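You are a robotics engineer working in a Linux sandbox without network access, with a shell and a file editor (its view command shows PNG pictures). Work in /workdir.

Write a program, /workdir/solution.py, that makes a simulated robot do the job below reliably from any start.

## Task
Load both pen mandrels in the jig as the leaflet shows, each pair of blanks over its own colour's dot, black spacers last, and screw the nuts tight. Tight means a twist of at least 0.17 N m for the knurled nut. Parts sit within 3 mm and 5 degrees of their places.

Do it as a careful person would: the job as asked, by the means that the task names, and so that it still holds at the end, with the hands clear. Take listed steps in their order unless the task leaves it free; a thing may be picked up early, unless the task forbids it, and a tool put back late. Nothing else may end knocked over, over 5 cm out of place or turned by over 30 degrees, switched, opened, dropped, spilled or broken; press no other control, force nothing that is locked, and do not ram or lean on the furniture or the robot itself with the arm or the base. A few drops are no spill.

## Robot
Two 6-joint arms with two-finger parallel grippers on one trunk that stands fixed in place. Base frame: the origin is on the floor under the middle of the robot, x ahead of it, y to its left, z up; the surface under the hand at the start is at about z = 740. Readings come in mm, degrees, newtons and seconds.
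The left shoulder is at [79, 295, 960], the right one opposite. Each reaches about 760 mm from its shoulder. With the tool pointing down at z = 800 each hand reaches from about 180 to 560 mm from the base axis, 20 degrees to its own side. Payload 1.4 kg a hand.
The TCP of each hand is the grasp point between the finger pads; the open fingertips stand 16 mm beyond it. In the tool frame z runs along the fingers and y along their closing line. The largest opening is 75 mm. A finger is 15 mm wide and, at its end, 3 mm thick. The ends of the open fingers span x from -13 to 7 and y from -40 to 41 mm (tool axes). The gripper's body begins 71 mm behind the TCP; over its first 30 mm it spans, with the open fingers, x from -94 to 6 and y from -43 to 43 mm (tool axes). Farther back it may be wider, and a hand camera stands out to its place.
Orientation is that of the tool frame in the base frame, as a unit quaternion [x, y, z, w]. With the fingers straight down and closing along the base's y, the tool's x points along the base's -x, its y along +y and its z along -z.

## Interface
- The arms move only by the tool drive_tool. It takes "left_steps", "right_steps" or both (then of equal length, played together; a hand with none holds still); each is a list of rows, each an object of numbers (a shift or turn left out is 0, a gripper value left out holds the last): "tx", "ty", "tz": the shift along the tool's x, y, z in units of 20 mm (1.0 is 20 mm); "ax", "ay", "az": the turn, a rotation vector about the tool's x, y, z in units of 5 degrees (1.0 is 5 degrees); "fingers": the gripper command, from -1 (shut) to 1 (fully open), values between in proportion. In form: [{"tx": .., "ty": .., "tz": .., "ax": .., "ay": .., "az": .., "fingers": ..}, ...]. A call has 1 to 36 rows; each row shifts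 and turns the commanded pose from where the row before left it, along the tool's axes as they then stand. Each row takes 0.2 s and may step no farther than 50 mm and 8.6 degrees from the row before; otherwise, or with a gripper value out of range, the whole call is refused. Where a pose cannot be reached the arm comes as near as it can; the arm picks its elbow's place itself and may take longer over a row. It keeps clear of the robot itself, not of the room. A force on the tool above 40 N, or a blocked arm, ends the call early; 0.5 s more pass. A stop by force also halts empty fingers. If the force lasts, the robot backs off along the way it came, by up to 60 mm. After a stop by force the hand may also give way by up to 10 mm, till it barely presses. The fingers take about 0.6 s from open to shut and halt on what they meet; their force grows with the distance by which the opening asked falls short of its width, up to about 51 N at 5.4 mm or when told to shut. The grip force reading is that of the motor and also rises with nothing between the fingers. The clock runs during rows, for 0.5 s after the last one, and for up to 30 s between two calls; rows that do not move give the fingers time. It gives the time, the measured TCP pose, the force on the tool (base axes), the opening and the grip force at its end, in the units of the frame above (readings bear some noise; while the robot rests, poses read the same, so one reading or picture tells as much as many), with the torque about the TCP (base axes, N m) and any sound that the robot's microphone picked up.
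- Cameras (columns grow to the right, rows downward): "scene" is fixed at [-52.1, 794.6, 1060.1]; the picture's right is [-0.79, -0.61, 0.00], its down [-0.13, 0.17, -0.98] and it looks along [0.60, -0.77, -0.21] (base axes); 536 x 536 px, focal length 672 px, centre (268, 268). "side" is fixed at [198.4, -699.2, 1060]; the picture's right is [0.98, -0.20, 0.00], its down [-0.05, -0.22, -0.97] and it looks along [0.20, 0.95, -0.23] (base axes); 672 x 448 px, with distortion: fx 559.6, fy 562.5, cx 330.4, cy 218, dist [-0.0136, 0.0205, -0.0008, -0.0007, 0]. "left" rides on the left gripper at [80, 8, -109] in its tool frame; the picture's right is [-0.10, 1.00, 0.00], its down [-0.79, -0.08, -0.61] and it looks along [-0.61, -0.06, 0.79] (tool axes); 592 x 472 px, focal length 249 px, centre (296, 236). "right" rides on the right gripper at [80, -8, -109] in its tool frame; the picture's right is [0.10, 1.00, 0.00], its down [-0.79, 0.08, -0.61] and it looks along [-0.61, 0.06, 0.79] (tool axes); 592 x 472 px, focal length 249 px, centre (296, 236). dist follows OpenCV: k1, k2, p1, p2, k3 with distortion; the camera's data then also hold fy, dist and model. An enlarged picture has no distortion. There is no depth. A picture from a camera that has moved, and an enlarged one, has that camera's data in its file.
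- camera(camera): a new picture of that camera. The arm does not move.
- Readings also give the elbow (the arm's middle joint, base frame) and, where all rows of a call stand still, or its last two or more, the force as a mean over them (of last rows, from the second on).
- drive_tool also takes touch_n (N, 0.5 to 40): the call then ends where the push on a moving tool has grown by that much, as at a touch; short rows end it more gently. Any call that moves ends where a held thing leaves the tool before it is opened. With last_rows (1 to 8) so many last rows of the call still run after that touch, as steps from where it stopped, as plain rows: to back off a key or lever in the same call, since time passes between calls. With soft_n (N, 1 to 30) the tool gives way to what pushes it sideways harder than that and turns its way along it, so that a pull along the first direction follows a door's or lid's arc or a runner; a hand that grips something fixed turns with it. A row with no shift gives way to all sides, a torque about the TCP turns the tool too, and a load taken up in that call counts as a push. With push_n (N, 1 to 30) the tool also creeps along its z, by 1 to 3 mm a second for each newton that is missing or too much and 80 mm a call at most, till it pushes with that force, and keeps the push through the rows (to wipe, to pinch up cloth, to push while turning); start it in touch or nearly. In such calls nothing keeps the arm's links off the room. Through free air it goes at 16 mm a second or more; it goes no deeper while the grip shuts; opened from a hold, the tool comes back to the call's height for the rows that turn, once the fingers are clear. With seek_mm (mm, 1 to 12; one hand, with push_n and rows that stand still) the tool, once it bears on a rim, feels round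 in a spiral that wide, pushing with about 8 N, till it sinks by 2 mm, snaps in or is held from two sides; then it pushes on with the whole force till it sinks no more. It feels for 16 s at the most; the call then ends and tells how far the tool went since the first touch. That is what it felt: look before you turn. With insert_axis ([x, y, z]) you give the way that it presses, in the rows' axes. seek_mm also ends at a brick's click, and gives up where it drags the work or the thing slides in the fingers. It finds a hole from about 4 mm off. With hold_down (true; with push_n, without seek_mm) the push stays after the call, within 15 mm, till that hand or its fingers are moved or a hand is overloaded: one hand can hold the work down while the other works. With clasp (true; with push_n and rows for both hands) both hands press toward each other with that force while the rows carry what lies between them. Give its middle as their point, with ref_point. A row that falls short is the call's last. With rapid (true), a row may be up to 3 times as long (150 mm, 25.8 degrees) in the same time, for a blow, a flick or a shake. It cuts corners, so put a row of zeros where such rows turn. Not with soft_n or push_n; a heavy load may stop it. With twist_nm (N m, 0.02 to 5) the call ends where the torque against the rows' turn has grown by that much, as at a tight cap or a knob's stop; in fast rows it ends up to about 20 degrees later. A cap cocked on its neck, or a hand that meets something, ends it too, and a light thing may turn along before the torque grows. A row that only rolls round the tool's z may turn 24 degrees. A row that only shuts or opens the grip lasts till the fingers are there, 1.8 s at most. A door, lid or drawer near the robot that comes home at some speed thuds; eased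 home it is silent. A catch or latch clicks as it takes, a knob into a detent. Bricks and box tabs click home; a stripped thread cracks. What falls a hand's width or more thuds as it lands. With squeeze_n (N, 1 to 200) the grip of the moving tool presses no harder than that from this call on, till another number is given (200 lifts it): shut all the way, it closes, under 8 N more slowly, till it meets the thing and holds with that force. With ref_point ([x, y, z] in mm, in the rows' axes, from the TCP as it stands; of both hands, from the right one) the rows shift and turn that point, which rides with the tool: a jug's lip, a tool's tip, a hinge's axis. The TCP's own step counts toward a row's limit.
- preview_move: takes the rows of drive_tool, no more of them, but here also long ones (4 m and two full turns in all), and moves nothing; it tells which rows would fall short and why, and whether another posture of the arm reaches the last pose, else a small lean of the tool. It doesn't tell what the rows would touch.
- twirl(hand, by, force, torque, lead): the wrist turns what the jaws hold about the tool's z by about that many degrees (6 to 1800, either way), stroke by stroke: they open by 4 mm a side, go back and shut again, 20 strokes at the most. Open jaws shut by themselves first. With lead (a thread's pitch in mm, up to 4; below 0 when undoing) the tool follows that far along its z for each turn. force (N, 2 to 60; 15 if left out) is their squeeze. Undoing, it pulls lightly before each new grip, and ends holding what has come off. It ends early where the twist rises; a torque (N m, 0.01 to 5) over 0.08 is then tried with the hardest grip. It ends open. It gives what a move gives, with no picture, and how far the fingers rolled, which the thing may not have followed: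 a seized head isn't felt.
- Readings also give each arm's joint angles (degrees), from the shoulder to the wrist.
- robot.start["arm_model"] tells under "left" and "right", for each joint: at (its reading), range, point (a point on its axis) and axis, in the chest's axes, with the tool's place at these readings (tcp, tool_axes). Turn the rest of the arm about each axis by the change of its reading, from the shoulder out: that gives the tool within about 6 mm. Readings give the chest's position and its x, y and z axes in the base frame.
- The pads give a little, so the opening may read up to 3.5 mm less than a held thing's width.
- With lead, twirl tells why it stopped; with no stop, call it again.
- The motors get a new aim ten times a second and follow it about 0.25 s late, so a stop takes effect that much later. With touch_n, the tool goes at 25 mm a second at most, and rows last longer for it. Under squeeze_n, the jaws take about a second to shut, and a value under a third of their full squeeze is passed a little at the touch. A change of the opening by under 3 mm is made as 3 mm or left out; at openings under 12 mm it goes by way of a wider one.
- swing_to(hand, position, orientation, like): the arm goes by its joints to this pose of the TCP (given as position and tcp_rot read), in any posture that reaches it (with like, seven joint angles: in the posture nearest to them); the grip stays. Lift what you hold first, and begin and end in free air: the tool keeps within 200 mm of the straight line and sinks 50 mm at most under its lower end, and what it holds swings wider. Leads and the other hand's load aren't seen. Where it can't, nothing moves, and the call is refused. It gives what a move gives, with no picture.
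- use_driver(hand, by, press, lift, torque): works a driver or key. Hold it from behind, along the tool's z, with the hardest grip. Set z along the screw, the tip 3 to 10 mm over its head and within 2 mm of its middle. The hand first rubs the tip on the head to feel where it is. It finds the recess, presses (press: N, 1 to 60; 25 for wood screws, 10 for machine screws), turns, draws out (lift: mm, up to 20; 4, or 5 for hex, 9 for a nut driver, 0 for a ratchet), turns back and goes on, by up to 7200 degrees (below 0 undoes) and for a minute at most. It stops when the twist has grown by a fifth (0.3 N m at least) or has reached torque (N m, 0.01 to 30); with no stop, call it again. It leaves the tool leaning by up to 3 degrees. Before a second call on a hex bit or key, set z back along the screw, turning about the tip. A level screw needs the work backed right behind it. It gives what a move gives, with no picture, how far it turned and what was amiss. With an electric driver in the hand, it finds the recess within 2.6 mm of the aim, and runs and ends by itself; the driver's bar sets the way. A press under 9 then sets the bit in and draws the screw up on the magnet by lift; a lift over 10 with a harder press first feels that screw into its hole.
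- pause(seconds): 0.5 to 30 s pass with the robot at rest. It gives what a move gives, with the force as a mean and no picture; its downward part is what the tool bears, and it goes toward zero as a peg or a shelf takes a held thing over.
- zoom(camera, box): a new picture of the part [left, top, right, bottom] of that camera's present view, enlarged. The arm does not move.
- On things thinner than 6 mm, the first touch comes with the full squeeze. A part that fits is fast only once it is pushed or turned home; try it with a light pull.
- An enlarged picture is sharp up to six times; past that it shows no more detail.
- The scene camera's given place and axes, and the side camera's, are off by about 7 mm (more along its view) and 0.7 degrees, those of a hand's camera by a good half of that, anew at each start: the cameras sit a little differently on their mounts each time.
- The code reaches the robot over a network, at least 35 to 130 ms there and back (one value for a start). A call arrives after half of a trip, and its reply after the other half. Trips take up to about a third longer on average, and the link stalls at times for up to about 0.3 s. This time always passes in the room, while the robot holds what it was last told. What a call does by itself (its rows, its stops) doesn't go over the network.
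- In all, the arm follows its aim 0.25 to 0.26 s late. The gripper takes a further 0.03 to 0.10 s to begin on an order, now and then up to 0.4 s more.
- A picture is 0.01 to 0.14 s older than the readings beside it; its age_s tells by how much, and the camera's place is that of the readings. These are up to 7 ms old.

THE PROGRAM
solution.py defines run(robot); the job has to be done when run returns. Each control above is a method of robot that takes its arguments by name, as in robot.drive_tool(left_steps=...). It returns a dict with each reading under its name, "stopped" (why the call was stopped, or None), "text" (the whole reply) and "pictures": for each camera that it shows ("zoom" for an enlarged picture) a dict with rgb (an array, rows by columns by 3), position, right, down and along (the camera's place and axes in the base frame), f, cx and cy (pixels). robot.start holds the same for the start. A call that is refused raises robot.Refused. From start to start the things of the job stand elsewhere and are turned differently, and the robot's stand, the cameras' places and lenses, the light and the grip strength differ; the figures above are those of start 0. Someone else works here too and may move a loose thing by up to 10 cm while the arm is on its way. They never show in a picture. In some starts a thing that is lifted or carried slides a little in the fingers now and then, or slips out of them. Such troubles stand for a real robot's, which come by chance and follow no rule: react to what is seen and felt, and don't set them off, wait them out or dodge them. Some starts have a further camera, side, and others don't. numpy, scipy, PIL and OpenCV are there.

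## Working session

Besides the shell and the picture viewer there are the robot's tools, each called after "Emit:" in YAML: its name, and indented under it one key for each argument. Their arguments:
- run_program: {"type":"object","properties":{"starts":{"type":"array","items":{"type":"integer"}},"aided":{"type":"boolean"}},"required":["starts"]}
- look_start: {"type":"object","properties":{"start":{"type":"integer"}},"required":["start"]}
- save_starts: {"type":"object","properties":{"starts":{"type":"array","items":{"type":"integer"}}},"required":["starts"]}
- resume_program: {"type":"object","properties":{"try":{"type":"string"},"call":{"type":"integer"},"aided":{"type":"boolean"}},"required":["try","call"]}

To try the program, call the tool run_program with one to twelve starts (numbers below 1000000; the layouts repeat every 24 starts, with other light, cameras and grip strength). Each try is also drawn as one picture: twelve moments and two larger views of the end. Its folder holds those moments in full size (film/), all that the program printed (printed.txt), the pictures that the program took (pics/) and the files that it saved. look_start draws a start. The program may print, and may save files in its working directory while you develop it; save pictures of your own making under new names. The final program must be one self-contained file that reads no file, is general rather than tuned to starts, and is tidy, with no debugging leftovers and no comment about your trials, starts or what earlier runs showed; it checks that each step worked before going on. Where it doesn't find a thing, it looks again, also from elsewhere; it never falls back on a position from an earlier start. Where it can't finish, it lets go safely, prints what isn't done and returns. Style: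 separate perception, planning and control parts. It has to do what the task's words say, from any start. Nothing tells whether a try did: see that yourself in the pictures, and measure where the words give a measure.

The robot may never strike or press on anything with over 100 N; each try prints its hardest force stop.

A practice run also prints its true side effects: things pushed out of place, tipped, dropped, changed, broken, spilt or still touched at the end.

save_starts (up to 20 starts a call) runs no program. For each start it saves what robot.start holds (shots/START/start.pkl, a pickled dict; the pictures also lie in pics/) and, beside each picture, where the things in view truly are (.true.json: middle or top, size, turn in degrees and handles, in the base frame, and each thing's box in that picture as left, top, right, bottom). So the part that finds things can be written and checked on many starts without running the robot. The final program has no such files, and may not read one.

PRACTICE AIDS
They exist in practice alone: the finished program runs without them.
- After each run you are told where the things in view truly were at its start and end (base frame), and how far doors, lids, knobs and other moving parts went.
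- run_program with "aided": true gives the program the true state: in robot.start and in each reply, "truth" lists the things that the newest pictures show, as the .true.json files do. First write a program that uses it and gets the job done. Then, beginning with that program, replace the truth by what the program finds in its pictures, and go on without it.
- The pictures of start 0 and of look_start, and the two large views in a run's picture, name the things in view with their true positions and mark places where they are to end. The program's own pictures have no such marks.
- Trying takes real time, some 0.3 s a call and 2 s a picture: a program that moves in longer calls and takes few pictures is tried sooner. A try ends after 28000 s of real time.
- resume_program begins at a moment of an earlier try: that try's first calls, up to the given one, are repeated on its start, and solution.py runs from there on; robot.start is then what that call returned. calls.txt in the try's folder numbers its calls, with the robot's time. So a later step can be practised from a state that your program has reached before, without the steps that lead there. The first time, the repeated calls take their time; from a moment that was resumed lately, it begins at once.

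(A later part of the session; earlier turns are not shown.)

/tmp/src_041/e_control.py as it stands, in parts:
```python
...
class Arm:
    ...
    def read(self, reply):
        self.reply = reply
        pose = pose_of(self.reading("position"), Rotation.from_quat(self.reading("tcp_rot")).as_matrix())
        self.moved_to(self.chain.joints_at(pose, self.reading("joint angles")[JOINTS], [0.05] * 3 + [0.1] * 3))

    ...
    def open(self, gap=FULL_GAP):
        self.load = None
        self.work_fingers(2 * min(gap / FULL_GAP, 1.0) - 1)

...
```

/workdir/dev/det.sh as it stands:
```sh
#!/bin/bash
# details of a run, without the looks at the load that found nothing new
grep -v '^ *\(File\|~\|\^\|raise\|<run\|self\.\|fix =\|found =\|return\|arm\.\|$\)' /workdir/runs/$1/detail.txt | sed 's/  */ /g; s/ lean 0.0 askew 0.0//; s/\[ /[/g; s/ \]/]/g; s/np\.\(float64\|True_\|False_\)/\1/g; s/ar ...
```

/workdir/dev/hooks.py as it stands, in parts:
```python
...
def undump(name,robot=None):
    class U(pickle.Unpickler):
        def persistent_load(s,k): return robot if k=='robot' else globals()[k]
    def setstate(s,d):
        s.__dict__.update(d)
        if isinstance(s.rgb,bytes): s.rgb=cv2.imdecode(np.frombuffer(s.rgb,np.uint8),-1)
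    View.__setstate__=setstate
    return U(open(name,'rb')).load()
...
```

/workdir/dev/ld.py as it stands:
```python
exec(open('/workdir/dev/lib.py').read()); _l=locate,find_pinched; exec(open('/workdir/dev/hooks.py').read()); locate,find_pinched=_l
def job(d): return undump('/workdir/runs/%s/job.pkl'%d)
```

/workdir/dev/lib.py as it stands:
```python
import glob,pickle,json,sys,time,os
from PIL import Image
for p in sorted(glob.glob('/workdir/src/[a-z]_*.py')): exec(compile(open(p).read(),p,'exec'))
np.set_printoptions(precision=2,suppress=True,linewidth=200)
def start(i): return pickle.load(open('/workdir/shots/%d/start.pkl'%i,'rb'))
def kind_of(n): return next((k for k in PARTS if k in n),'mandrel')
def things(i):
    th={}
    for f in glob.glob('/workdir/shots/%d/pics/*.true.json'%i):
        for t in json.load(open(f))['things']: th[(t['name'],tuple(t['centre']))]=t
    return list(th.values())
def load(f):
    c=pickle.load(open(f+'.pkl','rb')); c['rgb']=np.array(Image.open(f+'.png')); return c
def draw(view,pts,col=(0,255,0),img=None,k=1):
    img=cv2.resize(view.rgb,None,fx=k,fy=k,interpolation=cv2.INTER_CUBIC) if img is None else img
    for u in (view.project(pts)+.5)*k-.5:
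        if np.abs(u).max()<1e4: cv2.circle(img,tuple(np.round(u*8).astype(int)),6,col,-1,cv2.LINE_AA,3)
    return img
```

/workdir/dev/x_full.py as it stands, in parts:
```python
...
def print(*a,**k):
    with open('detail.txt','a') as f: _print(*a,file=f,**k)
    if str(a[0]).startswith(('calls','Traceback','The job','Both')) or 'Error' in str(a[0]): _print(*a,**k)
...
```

View /tmp/a.png

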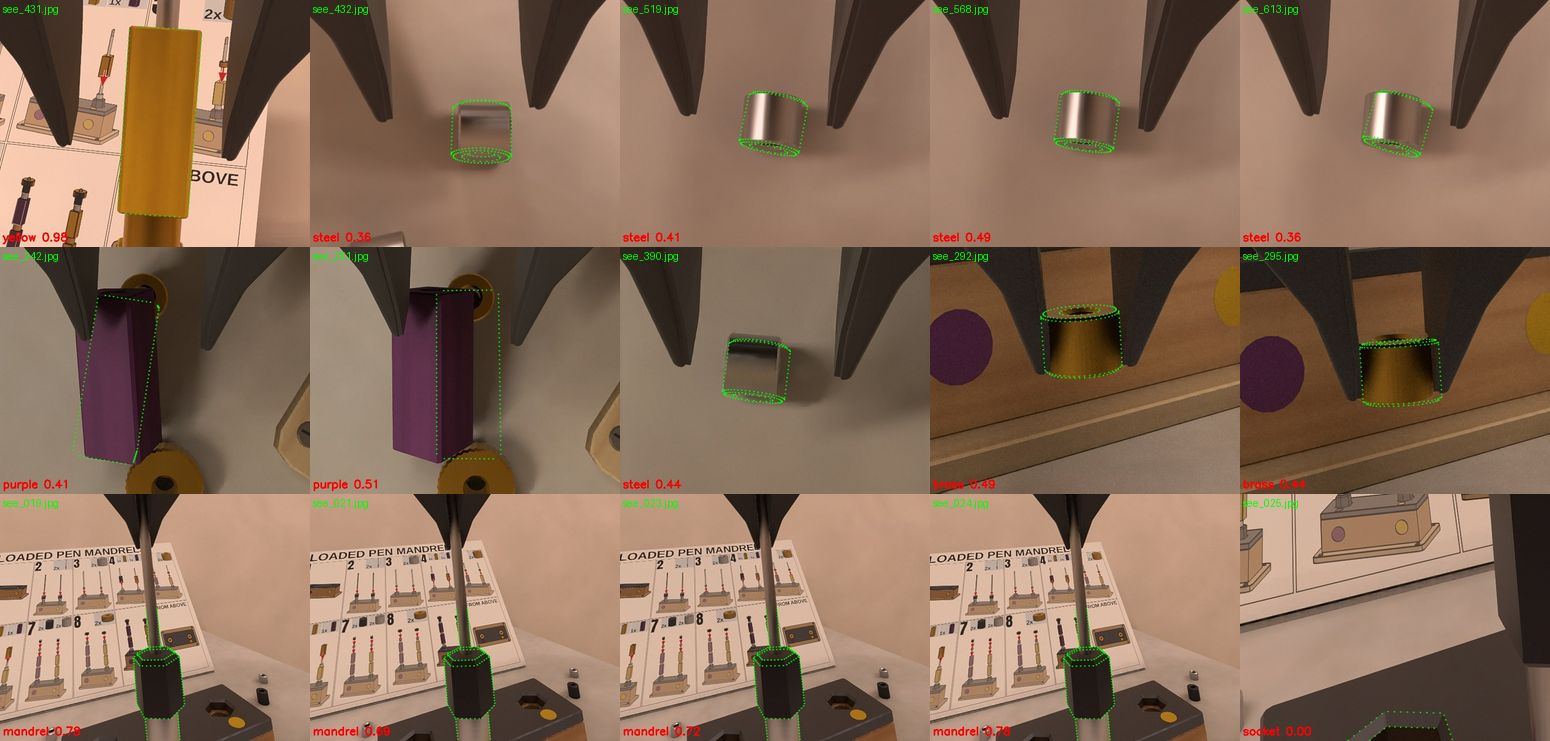

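```bash
cd /workdir; dev/det.sh 041_start27 | head -24 | cut -c1-120; cat > /tmp/v.py <<'EOF'
exec(open('/workdir/dev/ld.py').read())
import glob
for d in sorted(glob.glob('/workdir/runs/041_*'))+sorted(glob.glob('/workdir/runs/040_*'))[:6]:
    out=[]
    for _,k,b,f,v,a,kw in undump(d+'/sees.pkl'):
        if b.kind=='socket':
            l=(b.at-v.eye)@v.axes; out.append('%d:(%.2f,%.2f)%.2f'%(k,l[0]/l[2],l[1]/l[2],f.score))
    print(d[-11:],' '.join(out))
EOF
python3 /tmp/v.py
```

```text
 > mandrel [492. 204.] l tilt 62 az 160.0 340.0 cost 5.2 purple call 86 see 0 t 206
 load [-5.5 1.5 -37.5] [-0.2 -0. -1.9] 0.79
Trying again: the socket is not seen where it should be.
Trying again: the socket is not seen where it should be.
Trying again: the socket is not seen where it should be.
 !1 deliver insert_mandrel find_socket look call 141 see 25 gap [4.8, 75.0]
Setback: the socket is not seen where it should be.
 lower 0 2.1 [391.6 17.6 742.1] [-0.01 0. 1.]
 lower 6 13.8 [395.2 14. 741.8] [-0.02 0.02 1.]
 > mandrel [395. 14.] r tilt 62 az 260.0 20.0 cost 5.1 yellow call 153 see 28 t 299
 load [-0.2 0.2 1.] [0.1 0.2 3.9] 0.73
 load [0.5 0.3 -0.1] [-0.1 -0.2 -2.4] 0.72
 load [-7.6 -2.6 -0.1] [-1.9 5.1 -1.3] 0.85
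 load [-6.8 -2.8 0.2] [-1.3 3.4 -3.1] 0.82
 load [-5.9 -2. -0.1] [-1.1 3. 2.6] 0.84
 load [-2.7 -1.5 0.] [-0.7 1.3 -4.4] 0.78
 stand [0.4 0.4 1.4]
 > mandrel [560. 204.] l tilt 62 az 190.0 310.0 cost 5.5 purple call 210 see 48 t 386
 load [-1.6 3.1 -0.6] [3.4 2. 0.3] 0.88
 stand [1.8 -1.1 -2.2]
 > steel [450. -261.] r tilt 45 az 10.0 30.0 cost 4.9 yellow call 261 see 66 t 462
 pick [0.03 0.24 0.55]
 INJECT steel [501. -222. 885.] call 277 
 !2 deliver thread_part engage carry travel follow glide glide drive call 279 see 69 gap [20.5, 0.0]
041_start25 13:(-0.27,-0.74)0.78 17:(0.23,-0.79)0.83 40:(-0.27,-0.73)0.82 44:(0.21,-0.78)0.91
041_start27 10:(-0.31,-0.88)0.92 14:(0.19,-0.94)0.00 18:(0.20,-1.00)0.00 22:(0.18,-0.96)0.00 25:(0.18,-0.97)0.00 36:(-0.23,-0.75)0.81 40:(0.27,-0.69)0.82 56:(-0.25,-0.66)0.93 60:(0.20,-0.72)0.92
041_start29 9:(-0.28,-0.66)0.76 13:(0.18,-0.71)0.73 40:(-0.27,-0.67)0.78 44:(0.17,-0.72)0.77
041_start31 11:(-0.29,-0.70)0.80 15:(0.17,-0.76)0.88 29:(-0.30,-0.68)0.78 33:(0.17,-0.75)0.84
041_start33 13:(-0.28,-0.71)0.88 17:(0.20,-0.77)0.91 40:(-0.26,-0.72)0.94 44:(0.20,-0.78)0.92
041_start35 8:(-0.27,-0.73)0.89 12:(0.20,-0.76)0.84 25:(0.22,-0.78)0.85 29:(-0.27,-0.72)0.85 40:(-0.28,-0.74)0.86 44:(0.21,-0.77)0.84 64:(-0.27,-0.74)0.90 68:(0.21,-0.79)0.85
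041_start45 11:(-0.28,-0.67)0.84 16:(0.18,-0.71)0.77 34:(-0.28,-0.69)0.69 40:(0.17,-0.72)0.66 56:(-0.28,-0.70)0.65 62:(0.18,-0.72)0.63
041_start47 19:(-0.24,-0.68)0.72 23:(0.22,-0.70)0.73 50:(-0.23,-0.70)0.71 54:(0.23,-0.73)0.78
/040_start1 32:(-0.29,-0.66)0.91 36:(0.19,-0.72)0.90
040_start10 17:(-0.29,-0.69)0.90 21:(0.19,-0.73)0.90 43:(-0.28,-0.66)0.89 47:(0.19,-0.73)0.94 63:(0.19,-0.77)0.89 67:(-0.30,-0.75)0.89
040_start14 61:(-0.27,-0.68)0.92 65:(0.20,-0.77)0.87 84:(-0.27,-0.64)0.90 88:(0.19,-0.71)0.91
040_start15 11:(-0.28,-0.70)0.87 16:(0.18,-0.75)0.84 30:(-0.29,-0.72)0.84 34:(0.18,-0.78)0.90
040_start16 23:(-0.28,-0.70)0.89 27:(0.21,-0.76)0.90 45:(-0.26,-0.69)0.93 49:(0.22,-0.75)0.90
040_start18 11:(-0.30,-0.68)0.83 16:(0.19,-0.73)0.90 33:(-0.32,-0.69)0.90 37:(0.18,-0.77)0.93
```

```bash
cd /workdir; wc -l src/*.py; ls dev; cp -r src /tmp/src_044
```

```text
   216 src/a_base.py
   815 src/b_perception.py
   214 src/c_calibration.py
   692 src/d_planning.py
   274 src/e_control.py
   175 src/f_survey.py
   510 src/g_skills.py
   136 src/h_job.py
  3032 total
base.py
build.py
det.sh
dry.py
dryall.sh
ds.py
ev_blank.py
ev_cases.py
ev_collar.py
ev_det.py
ev_floor.py
ev_fric.py
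ev_hand.py
ev_held.py
ev_held2.py
ev_lean.py
ev_lie.py
ev_loc.py
ev_map.py
ev_part.py
ev_patch.py
ev_plan.py
ev_play.py
ev_re.py
ev_rods.py
ev_route.py
ev_see.py
ev_shape.py
ev_stray.py
ev_survey.py
ev_tap.py
ev_tip.py
ev_tip2.py
ev_why.py
hooks.py
kin.py
last.sh
ld.py
lib.py
mont.py
per.py
pnp.pkl
routes.pkl
sh_survey.py
sub.py
x_full.py
x_hand.py
x_inject.py
x_k1.py
x_l1.py
x_m1.py
x_m2.py
x_n1.py
x_nut.py
x_play.py
x_pulse.py
x_settle.py
x_short.py
x_survey.py
x_sync.py
```

```bash
cd /workdir; cat src/a_base.py src/b_perception.py
```

```text
"""Load two pen mandrels in their jig and screw the nuts tight.

Lengths are in mm and angles in degrees, in the robot's base frame.  The file has four parts:
perception, the arms' calibration, planning and control, followed by the job itself.
"""
from contextlib import suppress
from copy import copy
from dataclasses import dataclass, field, replace
from functools import cached_property, partial
from itertools import combinations, product

import cv2
import numpy as np
from scipy.sparse.csgraph import dijkstra
from scipy.spatial.transform import Rotation

# ======================================================================================
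# Dimensions of the kit and of the hand
# ======================================================================================

TABLE = 740.0
AREA = ((190.0, 760.0), (-680.0, 680.0))                         # the table within the arms' reach
UP = np.array([0.0, 0.0, 1.0])

PARTS = {"steel": (6.5, 11.0), "brass": (8.0, 12.0), "spacer": (7.5, 16.0), "nut": (12.5, 11.0),
         "yellow": (9.5, 50.0), "purple": (9.5, 50.0)}           # half width and height
BLANKS = ("yellow", "purple")
COUNTS = {"mandrel": 2, "steel": 4, "brass": 2, "spacer": 2, "nut": 2, "yellow": 2, "purple": 2}
ORDER = ("mandrel", "steel", "blank", "brass", "blank", "steel", "spacer", "nut")
WEIGHTS = {"steel": 0.08, "brass": 0.16, "spacer": 0.1, "nut": 0.4, "yellow": 0.2, "purple": 0.2, "mandrel": 2.0}
CHAMFERS = {"steel": 0.45, "brass": 0.5, "spacer": 0.5, "nut": 0.9}
BLANK_CHAMFERS = (1.1, 0.6)                              # along it, and round its ends
BORE, BORE_MOUTH = 3.3, 4.15

JIG_HEIGHT, JIG_HALF, JIG_FOOT = 67.0, (33.0, 85.0), (47.0, 99.0)
SOCKET_OFFSET, SOCKET_MOUTH, DOT_OFFSET, DOT_RADIUS = 55.0, 13.3, 23.5, 6.5
RACK_HEIGHT, RACK_HALF, RACK_FOOT, RACK_PITCH = 56.0, (56.0, 23.0), (80.0, 36.0), 68.0
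FOOT_HEIGHT, RACK_SEAT = 8.0, 11.0
SOCKET_DEPTH, HEX_TURN = 10.0, 0.0

MANDREL, SHANK, COLLAR_TOP, FIRST_SEAT = 240.0, 46.0, 72.0, 73.5   # measured from its lower end
THREAD, PITCH, NUT_START = 16.0, 1.0, 228.5
ROD_RADIUS, COLLAR_FLAT, SHANK_RADIUS, SHANK_END = 3.1, 11.0, 8.75, 7.7

HEIGHTS = {"jig": JIG_HEIGHT, "rack": RACK_HEIGHT, "socket": 0.0, "mandrel": MANDREL,
           **{kind: height for kind, (_, height) in PARTS.items()}}

FULL_GAP = 75.0


class Trouble(Exception):
    """A step did not work."""


class Unseen(Trouble):
    """A look did not show what it should."""


class Slid(Unseen):
    """A mandrel has slid through the fingers."""


class Barred(Trouble):
    """An arm finds no way to a pose."""


class Stopped(Trouble):
    """The robot ended a move early."""


class Retry(Trouble):
    """A step did not work, but the map is still right."""


class Hopeless(Exception):
    """The job can't be finished."""


# ======================================================================================
# Geometry
# ======================================================================================

def unit(v):
    return v / (np.linalg.norm(v, axis=-1, keepdims=True) + 1e-12)


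def turned(vector):
    """Matrices of rotation vectors that are given in degrees."""
    vector = np.asarray(vector, float)
    flat = Rotation.from_rotvec(np.radians(vector.reshape(-1, 3))).as_matrix()
    return flat.reshape(vector.shape + (3,))


def turn_of(matrix):
    """Rotation vectors, in degrees, of matrices."""
    flat = Rotation.from_matrix(matrix.reshape(-1, 3, 3)).as_rotvec(degrees=True)
    return flat.reshape(matrix.shape[:-1])


def yawed(angle):
    return turned(np.multiply.outer(angle, UP))


def heading(angle):
    return yawed(angle)[..., 0]


def bearing(v):
    return np.degrees(np.arctan2(v[..., 1], v[..., 0]))


def wrap(angle, period=360.0):
    return (angle + period / 2) % period - period / 2


def evenly(limit, step):
    """Values from -limit to limit, about step apart, with zero among them."""
    count = int(limit / step + 0.5)
    return np.arange(-count, count + 1) * limit / max(count, 1)


def feeling_round(radius):
    """Level offsets to try in turn: none at first, then round a circle."""
    return [np.zeros(3), *(radius * heading(np.array([180.0, 0, 90, 270, 135, 315, 45, 225])))]


def level_distance(a, b):
    return np.linalg.norm((np.asarray(a) - b)[..., :2], axis=-1)


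def tool_axes(azimuth, tilt, spin=0.0):
    """The tool leaning by tilt from straight down toward azimuth, then rolled by spin."""
    return (yawed(azimuth) @ turned(np.multiply.outer(180.0 - np.asarray(tilt), [0, 1, 0]))
            @ yawed(spin))


def pose_of(place, axes):
    """Homogeneous matrices of places and axes."""
    place, axes = np.asarray(place, float), np.asarray(axes, float)
    pose = np.zeros(np.broadcast_shapes(place.shape[:-1], axes.shape[:-2]) + (4, 4))
    pose[..., :3, :3], pose[..., :3, 3], pose[..., 3, 3] = axes, place, 1.0
    return pose


def shifted(pose, shift):
    return pose_of(pose[..., :3, 3] + shift, pose[..., :3, :3])


def swung(pose, centre, angles):
    """A pose turned about the upright through centre, rising and sinking as on the thread."""
    return pose_of(centre + np.multiply.outer(angles, UP) * PITCH / 360, yawed(angles)) @ shifted(pose, -centre)


def carried(pose, points):
    """Points given in a pose's own axes, in the frame of that pose."""
    return points @ np.swapaxes(pose[..., :3, :3], -1, -2) + pose[..., None, :3, 3]


def difference(goal, pose):
    """The shift and the turn that take pose to goal."""
    turn = turn_of(goal[..., :3, :3] @ np.swapaxes(pose[..., :3, :3], -1, -2))
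    return np.concatenate([goal[..., :3, 3] - pose[..., :3, 3], turn], -1)


@dataclass(eq=False)
class Body:
    """A rigid thing; `at` is the middle of its lower face."""
    kind: str
    at: np.ndarray
    axes: np.ndarray = field(default_factory=lambda: np.eye(3))
    score: float = 0.0
    colours: tuple = ()
    feature: object = None                               # the piece of it that is looked for, if not all
    pivot: float = None                                  # the height of that piece

    def point(self, local):
        return self.at + np.asarray(local, float) @ self.axes.T

    def local(self, point):
        return (point - self.at) @ self.axes

    @property
    def yaw(self):
        return bearing(self.axes[:, 0])

    @property
    def lying(self):
        return abs(self.axes[2, 2]) < 0.5

    @property
    def height(self):
        return HEIGHTS[self.kind]

    @property
    def middle(self):
        return self.point([0, 0, self.height / 2 if self.pivot is None else self.pivot])

    @property
    def top(self):
        return self.point([0, 0, self.height])

    @property
    def pose(self):
        return pose_of(self.at, self.axes)

    def moved(self, shift, turn=(0, 0, 0)):
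        """A copy that is shifted, and turned about its middle."""
        turn = turned(turn)
        return replace(self, at=self.middle + shift + turn @ (self.at - self.middle), axes=turn @ self.axes)

    def flipped(self):
        """A copy of a lying body that is turned end for end."""
        return self.moved(0.0, 180 * UP)

    def posed(self, pose):
        return replace(self, at=pose[:3, 3].copy(), axes=pose[:3, :3].copy())

# ======================================================================================
# Perception
# ======================================================================================

def sample(image, pixels):
    """The image's values at any array of pixel places; zero outside of it."""
    flat = pixels.reshape(-1, 2).astype(np.float32)
    count = len(flat)
    width = max(1, min(count, 4096))
    padded = np.zeros((count + -count % width, 2), np.float32)
    padded[:count] = flat
    values = cv2.remap(image, padded.reshape(-1, width, 2), None, cv2.INTER_LINEAR)
    return values.reshape(len(padded), -1)[:count].reshape(pixels.shape[:-1] + image.shape[2:])


class Edges:
    """Strength and direction of the colour edges in an image."""

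    def __init__(self, rgb, mask):
        self.colour = cv2.GaussianBlur(np.log(rgb.astype(np.float32) + 20), (0, 0), 1.0)
        across = cv2.Sobel(self.colour, -1, 1, 0, scale=1 / 8)
        down = cv2.Sobel(self.colour, -1, 0, 1, scale=1 / 8)
        add = np.ones((1, 3), np.float32)
        xx, yy, xy = (cv2.transform(p, add) for p in (across * across, down * down, across * down))
        self.tensor = np.dstack([xx, yy, xy])
        self.noise = float(max(6 * np.median((xx + yy)[::5, ::5]), 2e-4))
        self.direction = np.dstack([xx - yy, 2 * xy]) / (xx + yy + self.noise)[..., None]
        if mask is not None:
            self.direction[mask > 0] = 0

    def agreement(self, pixels, normals):
        """Near 1 where an edge runs across the normal, near 0 on plain or jumbled ground."""
        seen, x, y = sample(self.direction, pixels), normals[..., 0], normals[..., 1]
        return seen[..., 0] * (x * x - y * y) + seen[..., 1] * 2 * x * y

    def nearest(self, pixels, normals, reach):
        """How far along each normal the next edge lies, and how clear it is."""
        steps = np.arange(-reach, reach + 0.01, 0.5)
        tensor = sample(self.tensor, pixels[:, None] + normals[:, None] * steps[:, None])
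        x, y = normals[:, :1], normals[:, 1:]
        slope = np.sqrt(np.maximum(0, tensor[..., 0] * x * x + tensor[..., 1] * y * y
                                   + 2 * tensor[..., 2] * x * y))
        peaks = np.zeros_like(slope)
        inner = slope[:, 1:-1]
        peaks[:, 1:-1] = inner * ((inner >= slope[:, :-2]) & (inner > slope[:, 2:]))
        merit = peaks / (peaks + 2 * self.noise ** 0.5) * np.exp(-0.85 * (steps / reach) ** 2)
        best, rows = np.clip(merit.argmax(1), 1, len(steps) - 2), np.arange(len(pixels))
        a, b, c = (slope[rows, best + k] for k in (-1, 0, 1))
        between = np.clip(0.5 * (a - c) / np.minimum(a - 2 * b + c, -1e-9), -1, 1)
        power = peaks[rows, best] ** 2
        return steps[best] + 0.5 * between, power / (power + self.noise)


class View:
    """A picture with the pose of its camera; `mask` is set where the hand hides the scene."""

    def __init__(self, picture):
        self.rgb = np.asarray(picture["rgb"])
        self.focal = picture["f"]
        self.centre = np.array([picture["cx"], picture["cy"]]) - 0.5
        self.pose = pose_of(picture["position"],
                            turned(turn_of(np.c_[picture["right"], picture["down"], picture["along"]])))
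        self.mask = None

    eye = property(lambda self: self.pose[:3, 3])
    axes = property(lambda self: self.pose[:3, :3])
    size = property(lambda self: np.array(self.rgb.shape[1::-1]))

    @cached_property
    def edges(self):
        return Edges(self.rgb, self.mask)

    def forget(self):
        self.__dict__.pop("edges", None)

    def cut(self, points, border=25):
        """The part of the view round these points; None if few of them are in it."""
        shown = self.shows(points)
        if shown.mean() < 0.3:
            return None
        pixels = self.project(points[shown])
        low = np.maximum(pixels.min(0) - border, 0).astype(int)
        window = tuple(slice(low[k], int(pixels[:, k].max() + border)) for k in (1, 0))
        part = copy(self)
        part.forget()
        part.rgb, part.centre = self.rgb[window], self.centre - low
        part.mask = None if self.mask is None else self.mask[window].copy()
        return part

    def reduced(self, share):
        """The same view with fewer pixels."""
        small, size = copy(self), np.round(self.size * share).astype(int)
        small.forget()
        small.rgb = cv2.resize(self.rgb, size, interpolation=cv2.INTER_AREA)
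        small.mask = None if self.mask is None else cv2.resize(self.mask, size, interpolation=cv2.INTER_AREA)
        small.focal, small.centre = self.focal * size[0] / self.size[0], (self.centre + 0.5) * size / self.size - 0.5
        return small

    def hide(self, points):
        """Mask what lies behind the hull of these points."""
        if self.mask is None:
            self.mask = np.zeros(self.rgb.shape[:2], np.uint8)
        if self.depth(points).min() > 10:
            cv2.fillConvexPoly(self.mask, cv2.convexHull(self.project(points).astype(np.int32)), 255)

    def depth(self, points):
        return (points - self.eye) @ self.axes[:, 2]

    def project(self, points):
        local = (points - self.eye) @ self.axes
        return self.centre + self.focal * local[..., :2] / np.maximum(local[..., 2:], 1.0)

    def ray(self, pixels):
        slope = (np.asarray(pixels, float) - self.centre) / self.focal
        return np.concatenate([slope, np.ones_like(slope[..., :1])], -1) @ self.axes.T

    def at_height(self, pixels, height):
        ray = self.ray(pixels)
        return self.eye + ray * (height - self.eye[2]) / np.minimum(ray[..., 2:], -1e-3)

    def open_at(self, pixels):
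        inside = ((pixels > 2) & (pixels < self.size - 3)).all(-1)
        return inside if self.mask is None else inside & (sample(self.mask, pixels) == 0)

    def shows(self, points):
        return self.open_at(self.project(points)) & (self.depth(points) > 20)

    def trace(self, points, tangents):
        """Pixels and normals of a contour."""
        pixels = self.project(points)
        along = unit(self.project(points + 0.05 * tangents) - pixels)
        return pixels, np.stack([-along[..., 1], along[..., 0]], -1)


# ---- Contours: points with tangents in a thing's own axes, as seen from an eye ---------

def arc(radius, height, count, middle=0.0, half=180.0, centre=(0.0, 0.0)):
    angle = np.radians(middle + half * (2 * (np.arange(count) + 0.5) / count - 1))
    cos, sin = np.cos(angle), np.sin(angle)
    return np.c_[centre[0] + radius * cos, centre[1] + radius * sin, np.full(count, height),
                 -sin, cos, np.zeros(count)]


def line(start, end, count):
    start, way = np.array(start, float), np.subtract(end, start)
    share = (np.arange(count)[:, None] + 0.5) / count
    return np.c_[start + way * share, np.tile(unit(way), (count, 1))]


def flanks(radius, low, high, eye, count):
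    """The two lines that bound a cylinder."""
    half = np.arccos(min(1.0, radius / np.hypot(*eye[:2])))
    angles = np.arctan2(eye[1], eye[0]) + np.array([-half, half])
    return [line([x, y, low], [x, y, high], count)
            for x, y in zip(radius * np.cos(angles), radius * np.sin(angles))]


def polygon(flat, sides, centre=(0.0, 0.0)):
    """Corners of a regular polygon that has a side facing along y."""
    angle = np.pi / 2 + (np.arange(sides) + 0.5) * 2 * np.pi / sides
    return centre + np.c_[np.cos(angle), np.sin(angle)] * flat / np.cos(np.pi / sides)


def prism(corners, low, high, eye, count, upright, rounding=0.0):
    """The visible rims and the bounding edges of a prism."""
    following = np.roll(corners, -1, 0)
    way = following - corners
    facing = (eye[0] - corners[:, 0]) * way[:, 1] - (eye[1] - corners[:, 1]) * way[:, 0] > 0
    lines = []
< truncated lines 387-755 >
...  return ()


# ---- Finding the loose parts -----------------------------------------------------------

def ring_kernel(radius):
    """Weights that sum up the edge directions round a circle."""
    half = int(radius + 2)
    x, y = np.meshgrid(*[np.arange(-half, half + 1.0)] * 2)
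    band = np.maximum(0, 1 - np.abs(np.hypot(x, y) - radius) / 1.2)
    angle = 2 * np.arctan2(y, x)
    return [(band * wave(angle) / band.sum()).astype(np.float32) for wave in (np.cos, np.sin)]


def round_marks(view, height, cell=0.8, range_=520.0):
    """Pixels where a bore or a small round face may lie on a level plane."""
    border = np.stack(np.meshgrid(*[np.linspace(0, n, 24) for n in view.size]), -1).reshape(-1, 2)
    ground = view.at_height(border, height)
    ground = ground[level_distance(ground, view.eye) < range_]
    if len(ground) < 20:
        return np.zeros((0, 2))
    xs, ys = (np.arange(ground[:, k].min() - 10, ground[:, k].max() + 10, cell) for k in (0, 1))
    corner = np.array([xs[0], ys[0], height]) - view.eye
    lens = np.array([[view.focal, 0, view.centre[0]], [0, view.focal, view.centre[1]], [0, 0, 1]])
    warp = lens @ view.axes.T @ np.c_[[cell, 0, 0], [0, cell, 0], corner]
    plan = cv2.warpPerspective(cv2.GaussianBlur(view.rgb, (0, 0), 0.6), warp, (len(xs), len(ys)),
                               flags=cv2.INTER_LINEAR | cv2.WARP_INVERSE_MAP,
                               borderMode=cv2.BORDER_REPLICATE)
    colour = np.log(plan.astype(np.float32) + 20)
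    across, down = (cv2.Sobel(colour, -1, *order, scale=1 / 8) for order in ((1, 0), (0, 1)))
    add = np.ones((1, 3), np.float32)
    xx, yy, xy = (cv2.transform(p, add) for p in (across * across, down * down, across * down))
    total = xx + yy + view.edges.noise * 1.5
    cos, sin = (xx - yy) / total, 2 * xy / total

    def rings(*radii):
        return np.max([cv2.filter2D(cos, -1, a) + cv2.filter2D(sin, -1, b)
                       for a, b in (ring_kernel(r / cell) for r in radii)], 0)

    bore, rim = rings(3.4, 4.4), rings(6.3, 7.5)
    merit = np.maximum(np.maximum(bore, rim), 0.65 * (bore + rim))
    rows, columns = np.nonzero((merit > 0.5) & (merit == cv2.dilate(merit, np.ones((11, 11)))))
    order = np.argsort(-merit[rows, columns])[:70]
    places = np.c_[xs[columns], ys[rows], np.full(len(rows), height)][order]
    return view.project(places[view.shows(places) & (level_distance(places, view.eye) < range_)])


def settle(body, view, slack=0.1):
    """Fit a part in one view, letting its distance vary by the share slack, and rate it."""
    distance = np.linalg.norm(body.middle - view.eye)
    spread = [slack * distance] * 3 + [0, 0, 20 if body.kind in BLANKS else 0]
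    detail = 1 if view.focal / distance < 3 else 2
    body = fit(body, [view], spread, (3, 2, 2), detail)
    body.score = match(body, view, 1, 0.75) or 0.0
    *colour, bare = colour_of(body, view)
    if body.kind not in kinds_for(*colour) or bare < 0.3:
        body.score = 0.0
    return body


def find_parts(view, least=0.6):
    """The parts that stand on the table in this view."""
    table, found = table_colour(view), []
    for pixel in round_marks(view, TABLE + 12):
        face = view.project(view.at_height(pixel, TABLE + 12) + arc(5.8, 0, 12)[:, :3])
        light, yellow, purple = tint(np.median(sample(view.edges.colour, face), 0) - table)
        kinds = kinds_for(light, yellow, purple)
        if kinds == ("steel",):
            kinds += ("spacer",)
        if light > 0.1:                                  # a face that mirrors a lamp
            kinds = ("steel", "brass", "nut")
        tried = []
        for kind in kinds:
            height = PARTS[kind][1]
            body = Body(kind, view.at_height(pixel, TABLE + height) - height * UP)
            body = slide(body, view, 3, (0.92, 1.0, 1.08), np.outer(range(0, 90 if kind in BLANKS else 1, 10), UP))
            if body.score > least - 0.25:
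                tried.append(settle(body, view))
        found += sorted(tried, key=lambda b: -b.score)[:1]
    kept = []
    for body in sorted(found, key=lambda b: -b.score):
        pixel = view.project(body.middle)
        place = view.at_height(pixel, TABLE + body.height / 2)
        scale = view.depth(place) / view.depth(body.middle)
        body.at = place - UP * body.height / 2
        if body.score > least and 0.8 < scale < 1.25 and all(
                level_distance(body.at, other.at) > 12 for other in kept):
            kept.append(body)
    return kept


# ---- Finding a thing that has gone astray -----------------------------------------------

def find_patches(view):
    """The small things that stand out from the table in a view, as (pixel, kinds that they may be)."""
    contrast = np.abs(view.edges.colour - np.log(cv2.medianBlur(view.rgb, 81) + np.float32(20))).max(-1)
    light, yellow, purple = tint(view.edges.colour - table_colour(view))
    golden, violet = (yellow > 0.38) & (purple < 0.05), (purple > 0.17) & (yellow < 0.2)
    grey = (contrast > 0.14) & (cv2.dilate(np.uint8(golden | violet), np.ones((7, 7))) == 0)
    shown, bare, patches = view.mask == 0, is_bare(light, yellow, purple), []
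    sharp = shown & (view.edges.tensor[..., :2].sum(-1) > 4 * view.edges.noise)
    for kinds, blobs in (("brass", "nut", "yellow"), golden), (("purple",), violet), (("steel", "spacer", "mandrel"), grey):
        count, labels = cv2.connectedComponents(cv2.morphologyEx(np.uint8(blobs & shown), cv2.MORPH_CLOSE, np.ones((5, 5))))
        for label in np.flatnonzero(np.bincount(labels[sharp], minlength=count)[1:] > 25) + 1:
            rows, columns = np.nonzero(labels == label)
            pixel = np.average(np.c_[columns, rows], 0, 0.001 + contrast[rows, columns] ** 2)
            area = len(rows) * (view.depth(view.at_height(pixel, TABLE)) / view.focal) ** 2
            box = tuple(slice(max(index.min() - 12, 0), index.max() + 13) for index in (rows, columns))
            around = shown[box] & (labels[box] != label)
            ground = light[box][around & bare[box]]
            if (40 < area < 9000 and len(ground) > 0.4 * around.sum()
                    and (blobs is not grey or np.median(ground) - np.percentile(light[rows, columns], 8) > 0.33)):
                patches.append((pixel, kinds))
    return patches


def resting_poses(kind):
    """The ways in which a thing can rest at the origin of the table; one that lies has its y downward."""
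    if kind == "mandrel":
        body, rest, angles = replace(shank_of(Body(kind, np.zeros(3))), pivot=59.0), COLLAR_FLAT, np.arange(0.0, 360, 8)
    else:
        body, rest, angles = Body(kind, np.zeros(3)), PARTS[kind][0], np.arange(0.0, 180, 10)
    lying = [body.moved(rest * UP - body.middle, turn_of(yawed(angle) @ turned([-90, 0, 0]))) for angle in angles]
    return lying + [body.moved(0.0, angle * UP) for angle in range(0, 90 if kind in BLANKS else 1 if kind in PARTS else 60, 10)]


def identify(kind, view, place):
    """The likeliest pose of a thing of this kind that rests on the table, and is seen toward place."""
    fineness, radius = (1.0, 42) if kind == "mandrel" else (2.0, 20)
    coarse, pixel, tried = view.reduced(min(1.0, fineness * view.depth(place) / view.focal)), view.project(place), []
    for body in resting_poses(kind):
        body = body.moved(view.at_height(pixel, TABLE + body.middle[2]) - body.middle)
        tried.append((slide(body, coarse, radius, detail=int(fineness)), body.middle[2]))
    found = []
    for rough, height in sorted(tried, key=lambda pair: -pair[0].score)[:4]:
        body = locate(rough, view, 2, 6 * UP * (rough.lying or kind in (*BLANKS, "mandrel")))
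        rests = view.at_height(view.project(body.middle), height)
        found.append(body.moved(rests - body.middle))
        found[-1].score *= abs(view.depth(rests) / view.depth(body.middle) - 1) < 0.12
    best = max(found, key=lambda body: body.score)
    best.score *= looks_black(best, view) if kind == "mandrel" else kind in kinds_for(*colour_of(best, view)[:3])
    return best


def agree(a, b):
    """Whether two finds are the same thing in the same pose."""
    along = a.axes[:, 2] @ b.axes[:, 2]
    return a.kind == b.kind and level_distance(a.middle, b.middle) < 14 and (abs(along) if a.kind in PARTS else along) > 0.9


# ---- Finding the jig and the mandrels --------------------------------------------------

def views_of(body, views):
    cuts = [view.cut(contour(body, view.eye)[0]) for view in views]
    return [cut for cut in cuts if cut is not None]


def confirm(body, views, spread, reaches=(6, 4, 3, 2)):
    """Fit a body to all views that show it, and rate it by the better half of them."""
    cuts = views_of(body, views)
    body = fit(body, cuts, spread, reaches)
    scores = sorted(match(body, cut, 1, 0.3) or 0.0 for cut in cuts)
    body.score = float(np.mean(scores[len(scores) // 2:])) if scores else 0.0
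    return body


def dots(view):
    """Places on the level of the jig's plate where the view shows a yellow or a purple dot."""
    _, yellow, purple = tint(view.edges.colour - table_colour(view))
    places = []
    for blobs in ((yellow > 0.75) & (purple < -0.2), (purple > 0.25) & (yellow < 0.1)):
        _, _, stats, pixels = cv2.connectedComponentsWithStats(blobs.astype(np.uint8))
        corners = view.at_height(pixels[1:, None] + [[0, 0], [1, 0], [0, 1]], TABLE + JIG_HEIGHT)
        cell = np.abs(np.cross(corners[:, 1] - corners[:, 0], corners[:, 2] - corners[:, 0])[:, 2])
        share = stats[1:, cv2.CC_STAT_AREA] * cell / (np.pi * DOT_RADIUS ** 2)
        places.append(corners[(share > 0.5) & (share < 1.7), 0])
    view.forget()
    return places


def find_jig(views):
    """The jig, with its y toward the purple dot; None if it is not seen."""
    tried = []
    for view in views:
        for yellow, purple in product(*dots(view)):
            if abs(level_distance(yellow, purple) - 2 * SOCKET_OFFSET) < 8:
                for side in (1, -1):
                    axes = yawed(bearing(purple - yellow) - 90 * side)
                    at = (yellow + purple) / 2 + axes @ [DOT_OFFSET, 0, -JIG_HEIGHT]
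                    jig = fit(Body("jig", at, axes), [view], [4, 4, 4, 0, 0, 3], (6, 4, 3, 2))
                    jig.score, jig.colours = match(jig, view, 1, 0.5) or 0.0, ("yellow", "purple")[::side]
                    tried.append(jig)
        view.forget()
    best = max(tried, key=lambda jig: jig.score, default=None)
    return confirm(best, views, [4, 4, 3, 0, 0, 3]) if best and best.score > 0.5 else None


def find_rods(views, count, cell=3.0):
    """The likeliest places of upright mandrels, voted for by the upright edges in the views."""
    xs, ys = np.arange(*AREA[0], cell), np.arange(*AREA[1], cell)
    grid = np.stack(np.meshgrid(xs, ys, [0.0], indexing="ij"), -1).reshape(-1, 3).astype(np.float32)
    votes, chances = np.zeros(len(grid)), np.zeros(len(grid))
    for view in views:
        blurred = cv2.GaussianBlur(view.edges.direction, (0, 0), 2.5)
        near = np.nonzero(view.shows(grid + (TABLE + 110) * UP))[0]
        for height in np.arange(90, 200, 12):
            pixels, normals = view.trace(grid[near] + (TABLE + height) * UP, UP)
            shown, (x, y), seen = view.open_at(pixels), normals.T, sample(blurred, pixels)
            votes[near] += shown * np.clip(seen[:, 0] * (x * x - y * y) + 2 * seen[:, 1] * x * y, 0, 0.5)
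            chances[near] += shown
        view.forget()
    merit = (votes / (chances + 8)).reshape(len(xs), len(ys))
    peaks = np.flatnonzero(merit == cv2.dilate(merit, np.ones((13, 13))))
    return grid[peaks[np.argsort(-merit.ravel()[peaks])[:count]]]


def find_mandrels(views):
    """The two mandrels and their rack; None if they are not seen."""
    rods = []
    for place in find_rods(views, 8):
        rod = Body("mandrel", place + (TABLE + RACK_SEAT) * UP)
        black = [looks_black(rod, view) for view in views if view.shows(rod.point(COLLAR_TOP * UP))]
        if sum(black) > max(1, len(black) / 2):
            rods.append(max((confirm(rod.moved(offset), views, [3, 3, 0, 0, 0, 0]) for offset in feeling_round(4)),
                            key=lambda body: body.score))
    pairs = [(a, b) for a, b in combinations(rods, 2)
             if min(a.score, b.score) > 0.4 and abs(level_distance(a.at, b.at) - RACK_PITCH) < 7]
    if not pairs:
        return None
    a, b = max(pairs, key=lambda pair: pair[0].score + pair[1].score)
    axes = yawed(bearing(b.at - a.at))
    return replace(a, axes=axes), replace(b, axes=axes), Body("rack", (a.at + b.at) / 2 - RACK_SEAT * UP, axes)


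# ---- Other things on the table ---------------------------------------------------------

def find_clutter(views, explained, cell=4.0):
    """Circles (place, radius) over the large patches that no view shows as bare table."""
    xs, ys = np.arange(AREA[0][0] + 60, AREA[0][1], cell), np.arange(*AREA[1], cell)
    cells = np.stack(np.meshgrid(xs, ys, TABLE, indexing="ij"), -1)[:, :, 0]
    seen, bare = np.zeros(cells.shape[:2], bool), explained(cells)
    for view in views:
        pixels = view.project(cells)
        shown = (view.shows(cells) & (pixels[..., 1] < 0.8 * view.size[1])
                 & (level_distance(cells, view.eye) < 2.5 * (view.eye[2] - TABLE)))
        seen |= shown
        bare |= shown & is_bare(*tint(sample(view.edges.colour, pixels) - table_colour(view)))
        view.forget()
    covered = cv2.medianBlur((seen & ~bare).astype(np.uint8), 5)
    depth, circles = cv2.distanceTransform(np.pad(covered, 1), cv2.DIST_L2, 5)[1:-1, 1:-1] * cell, []
    while depth.max() > 18 and len(circles) < 14:
        index = np.unravel_index(depth.argmax(), depth.shape)
        circles.append((cells[index], depth[index]))
        depth[level_distance(cells, cells[index]) + depth < depth[index] + 14] = 0
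    return circles


# ---- The hand's own fingertips ---------------------------------------------------------

def find_fingertips(views, expected):
    """Pixels of the two dark fingertips, in views that differ only in what lies behind them."""
    grey = np.percentile([cv2.cvtColor(view.rgb, cv2.COLOR_RGB2GRAY) for view in views], 80, axis=0)
    tips = []
    for column, row in expected.astype(int):
        top, left = max(row - 60, 0), column - 70
        patch = grey[top:, left:column + 70]
        dark, light = np.percentile(patch, 3), np.median(patch)
        cover = np.clip((light - patch) / (light - dark) * 1.6 - 0.3, 0, 1)
        _, labels = cv2.connectedComponents((cover > 0.5).astype(np.uint8))
        finger = labels == np.bincount(labels[-1], minlength=2)[1:].argmax() + 1
        cover *= cv2.dilate(finger.astype(np.uint8), np.ones((3, 3)))
        if not 200 < cover.sum() < 6000:
            return None
        end = np.interp(30.0, cover.sum(1).cumsum(), np.arange(len(cover)) + 0.5)
        cap = cover[:int(end) + 6].sum(0)
        tips.append([left + cap @ np.arange(len(cap)) / cap.sum(), top + end])
    return np.array(tips)
```

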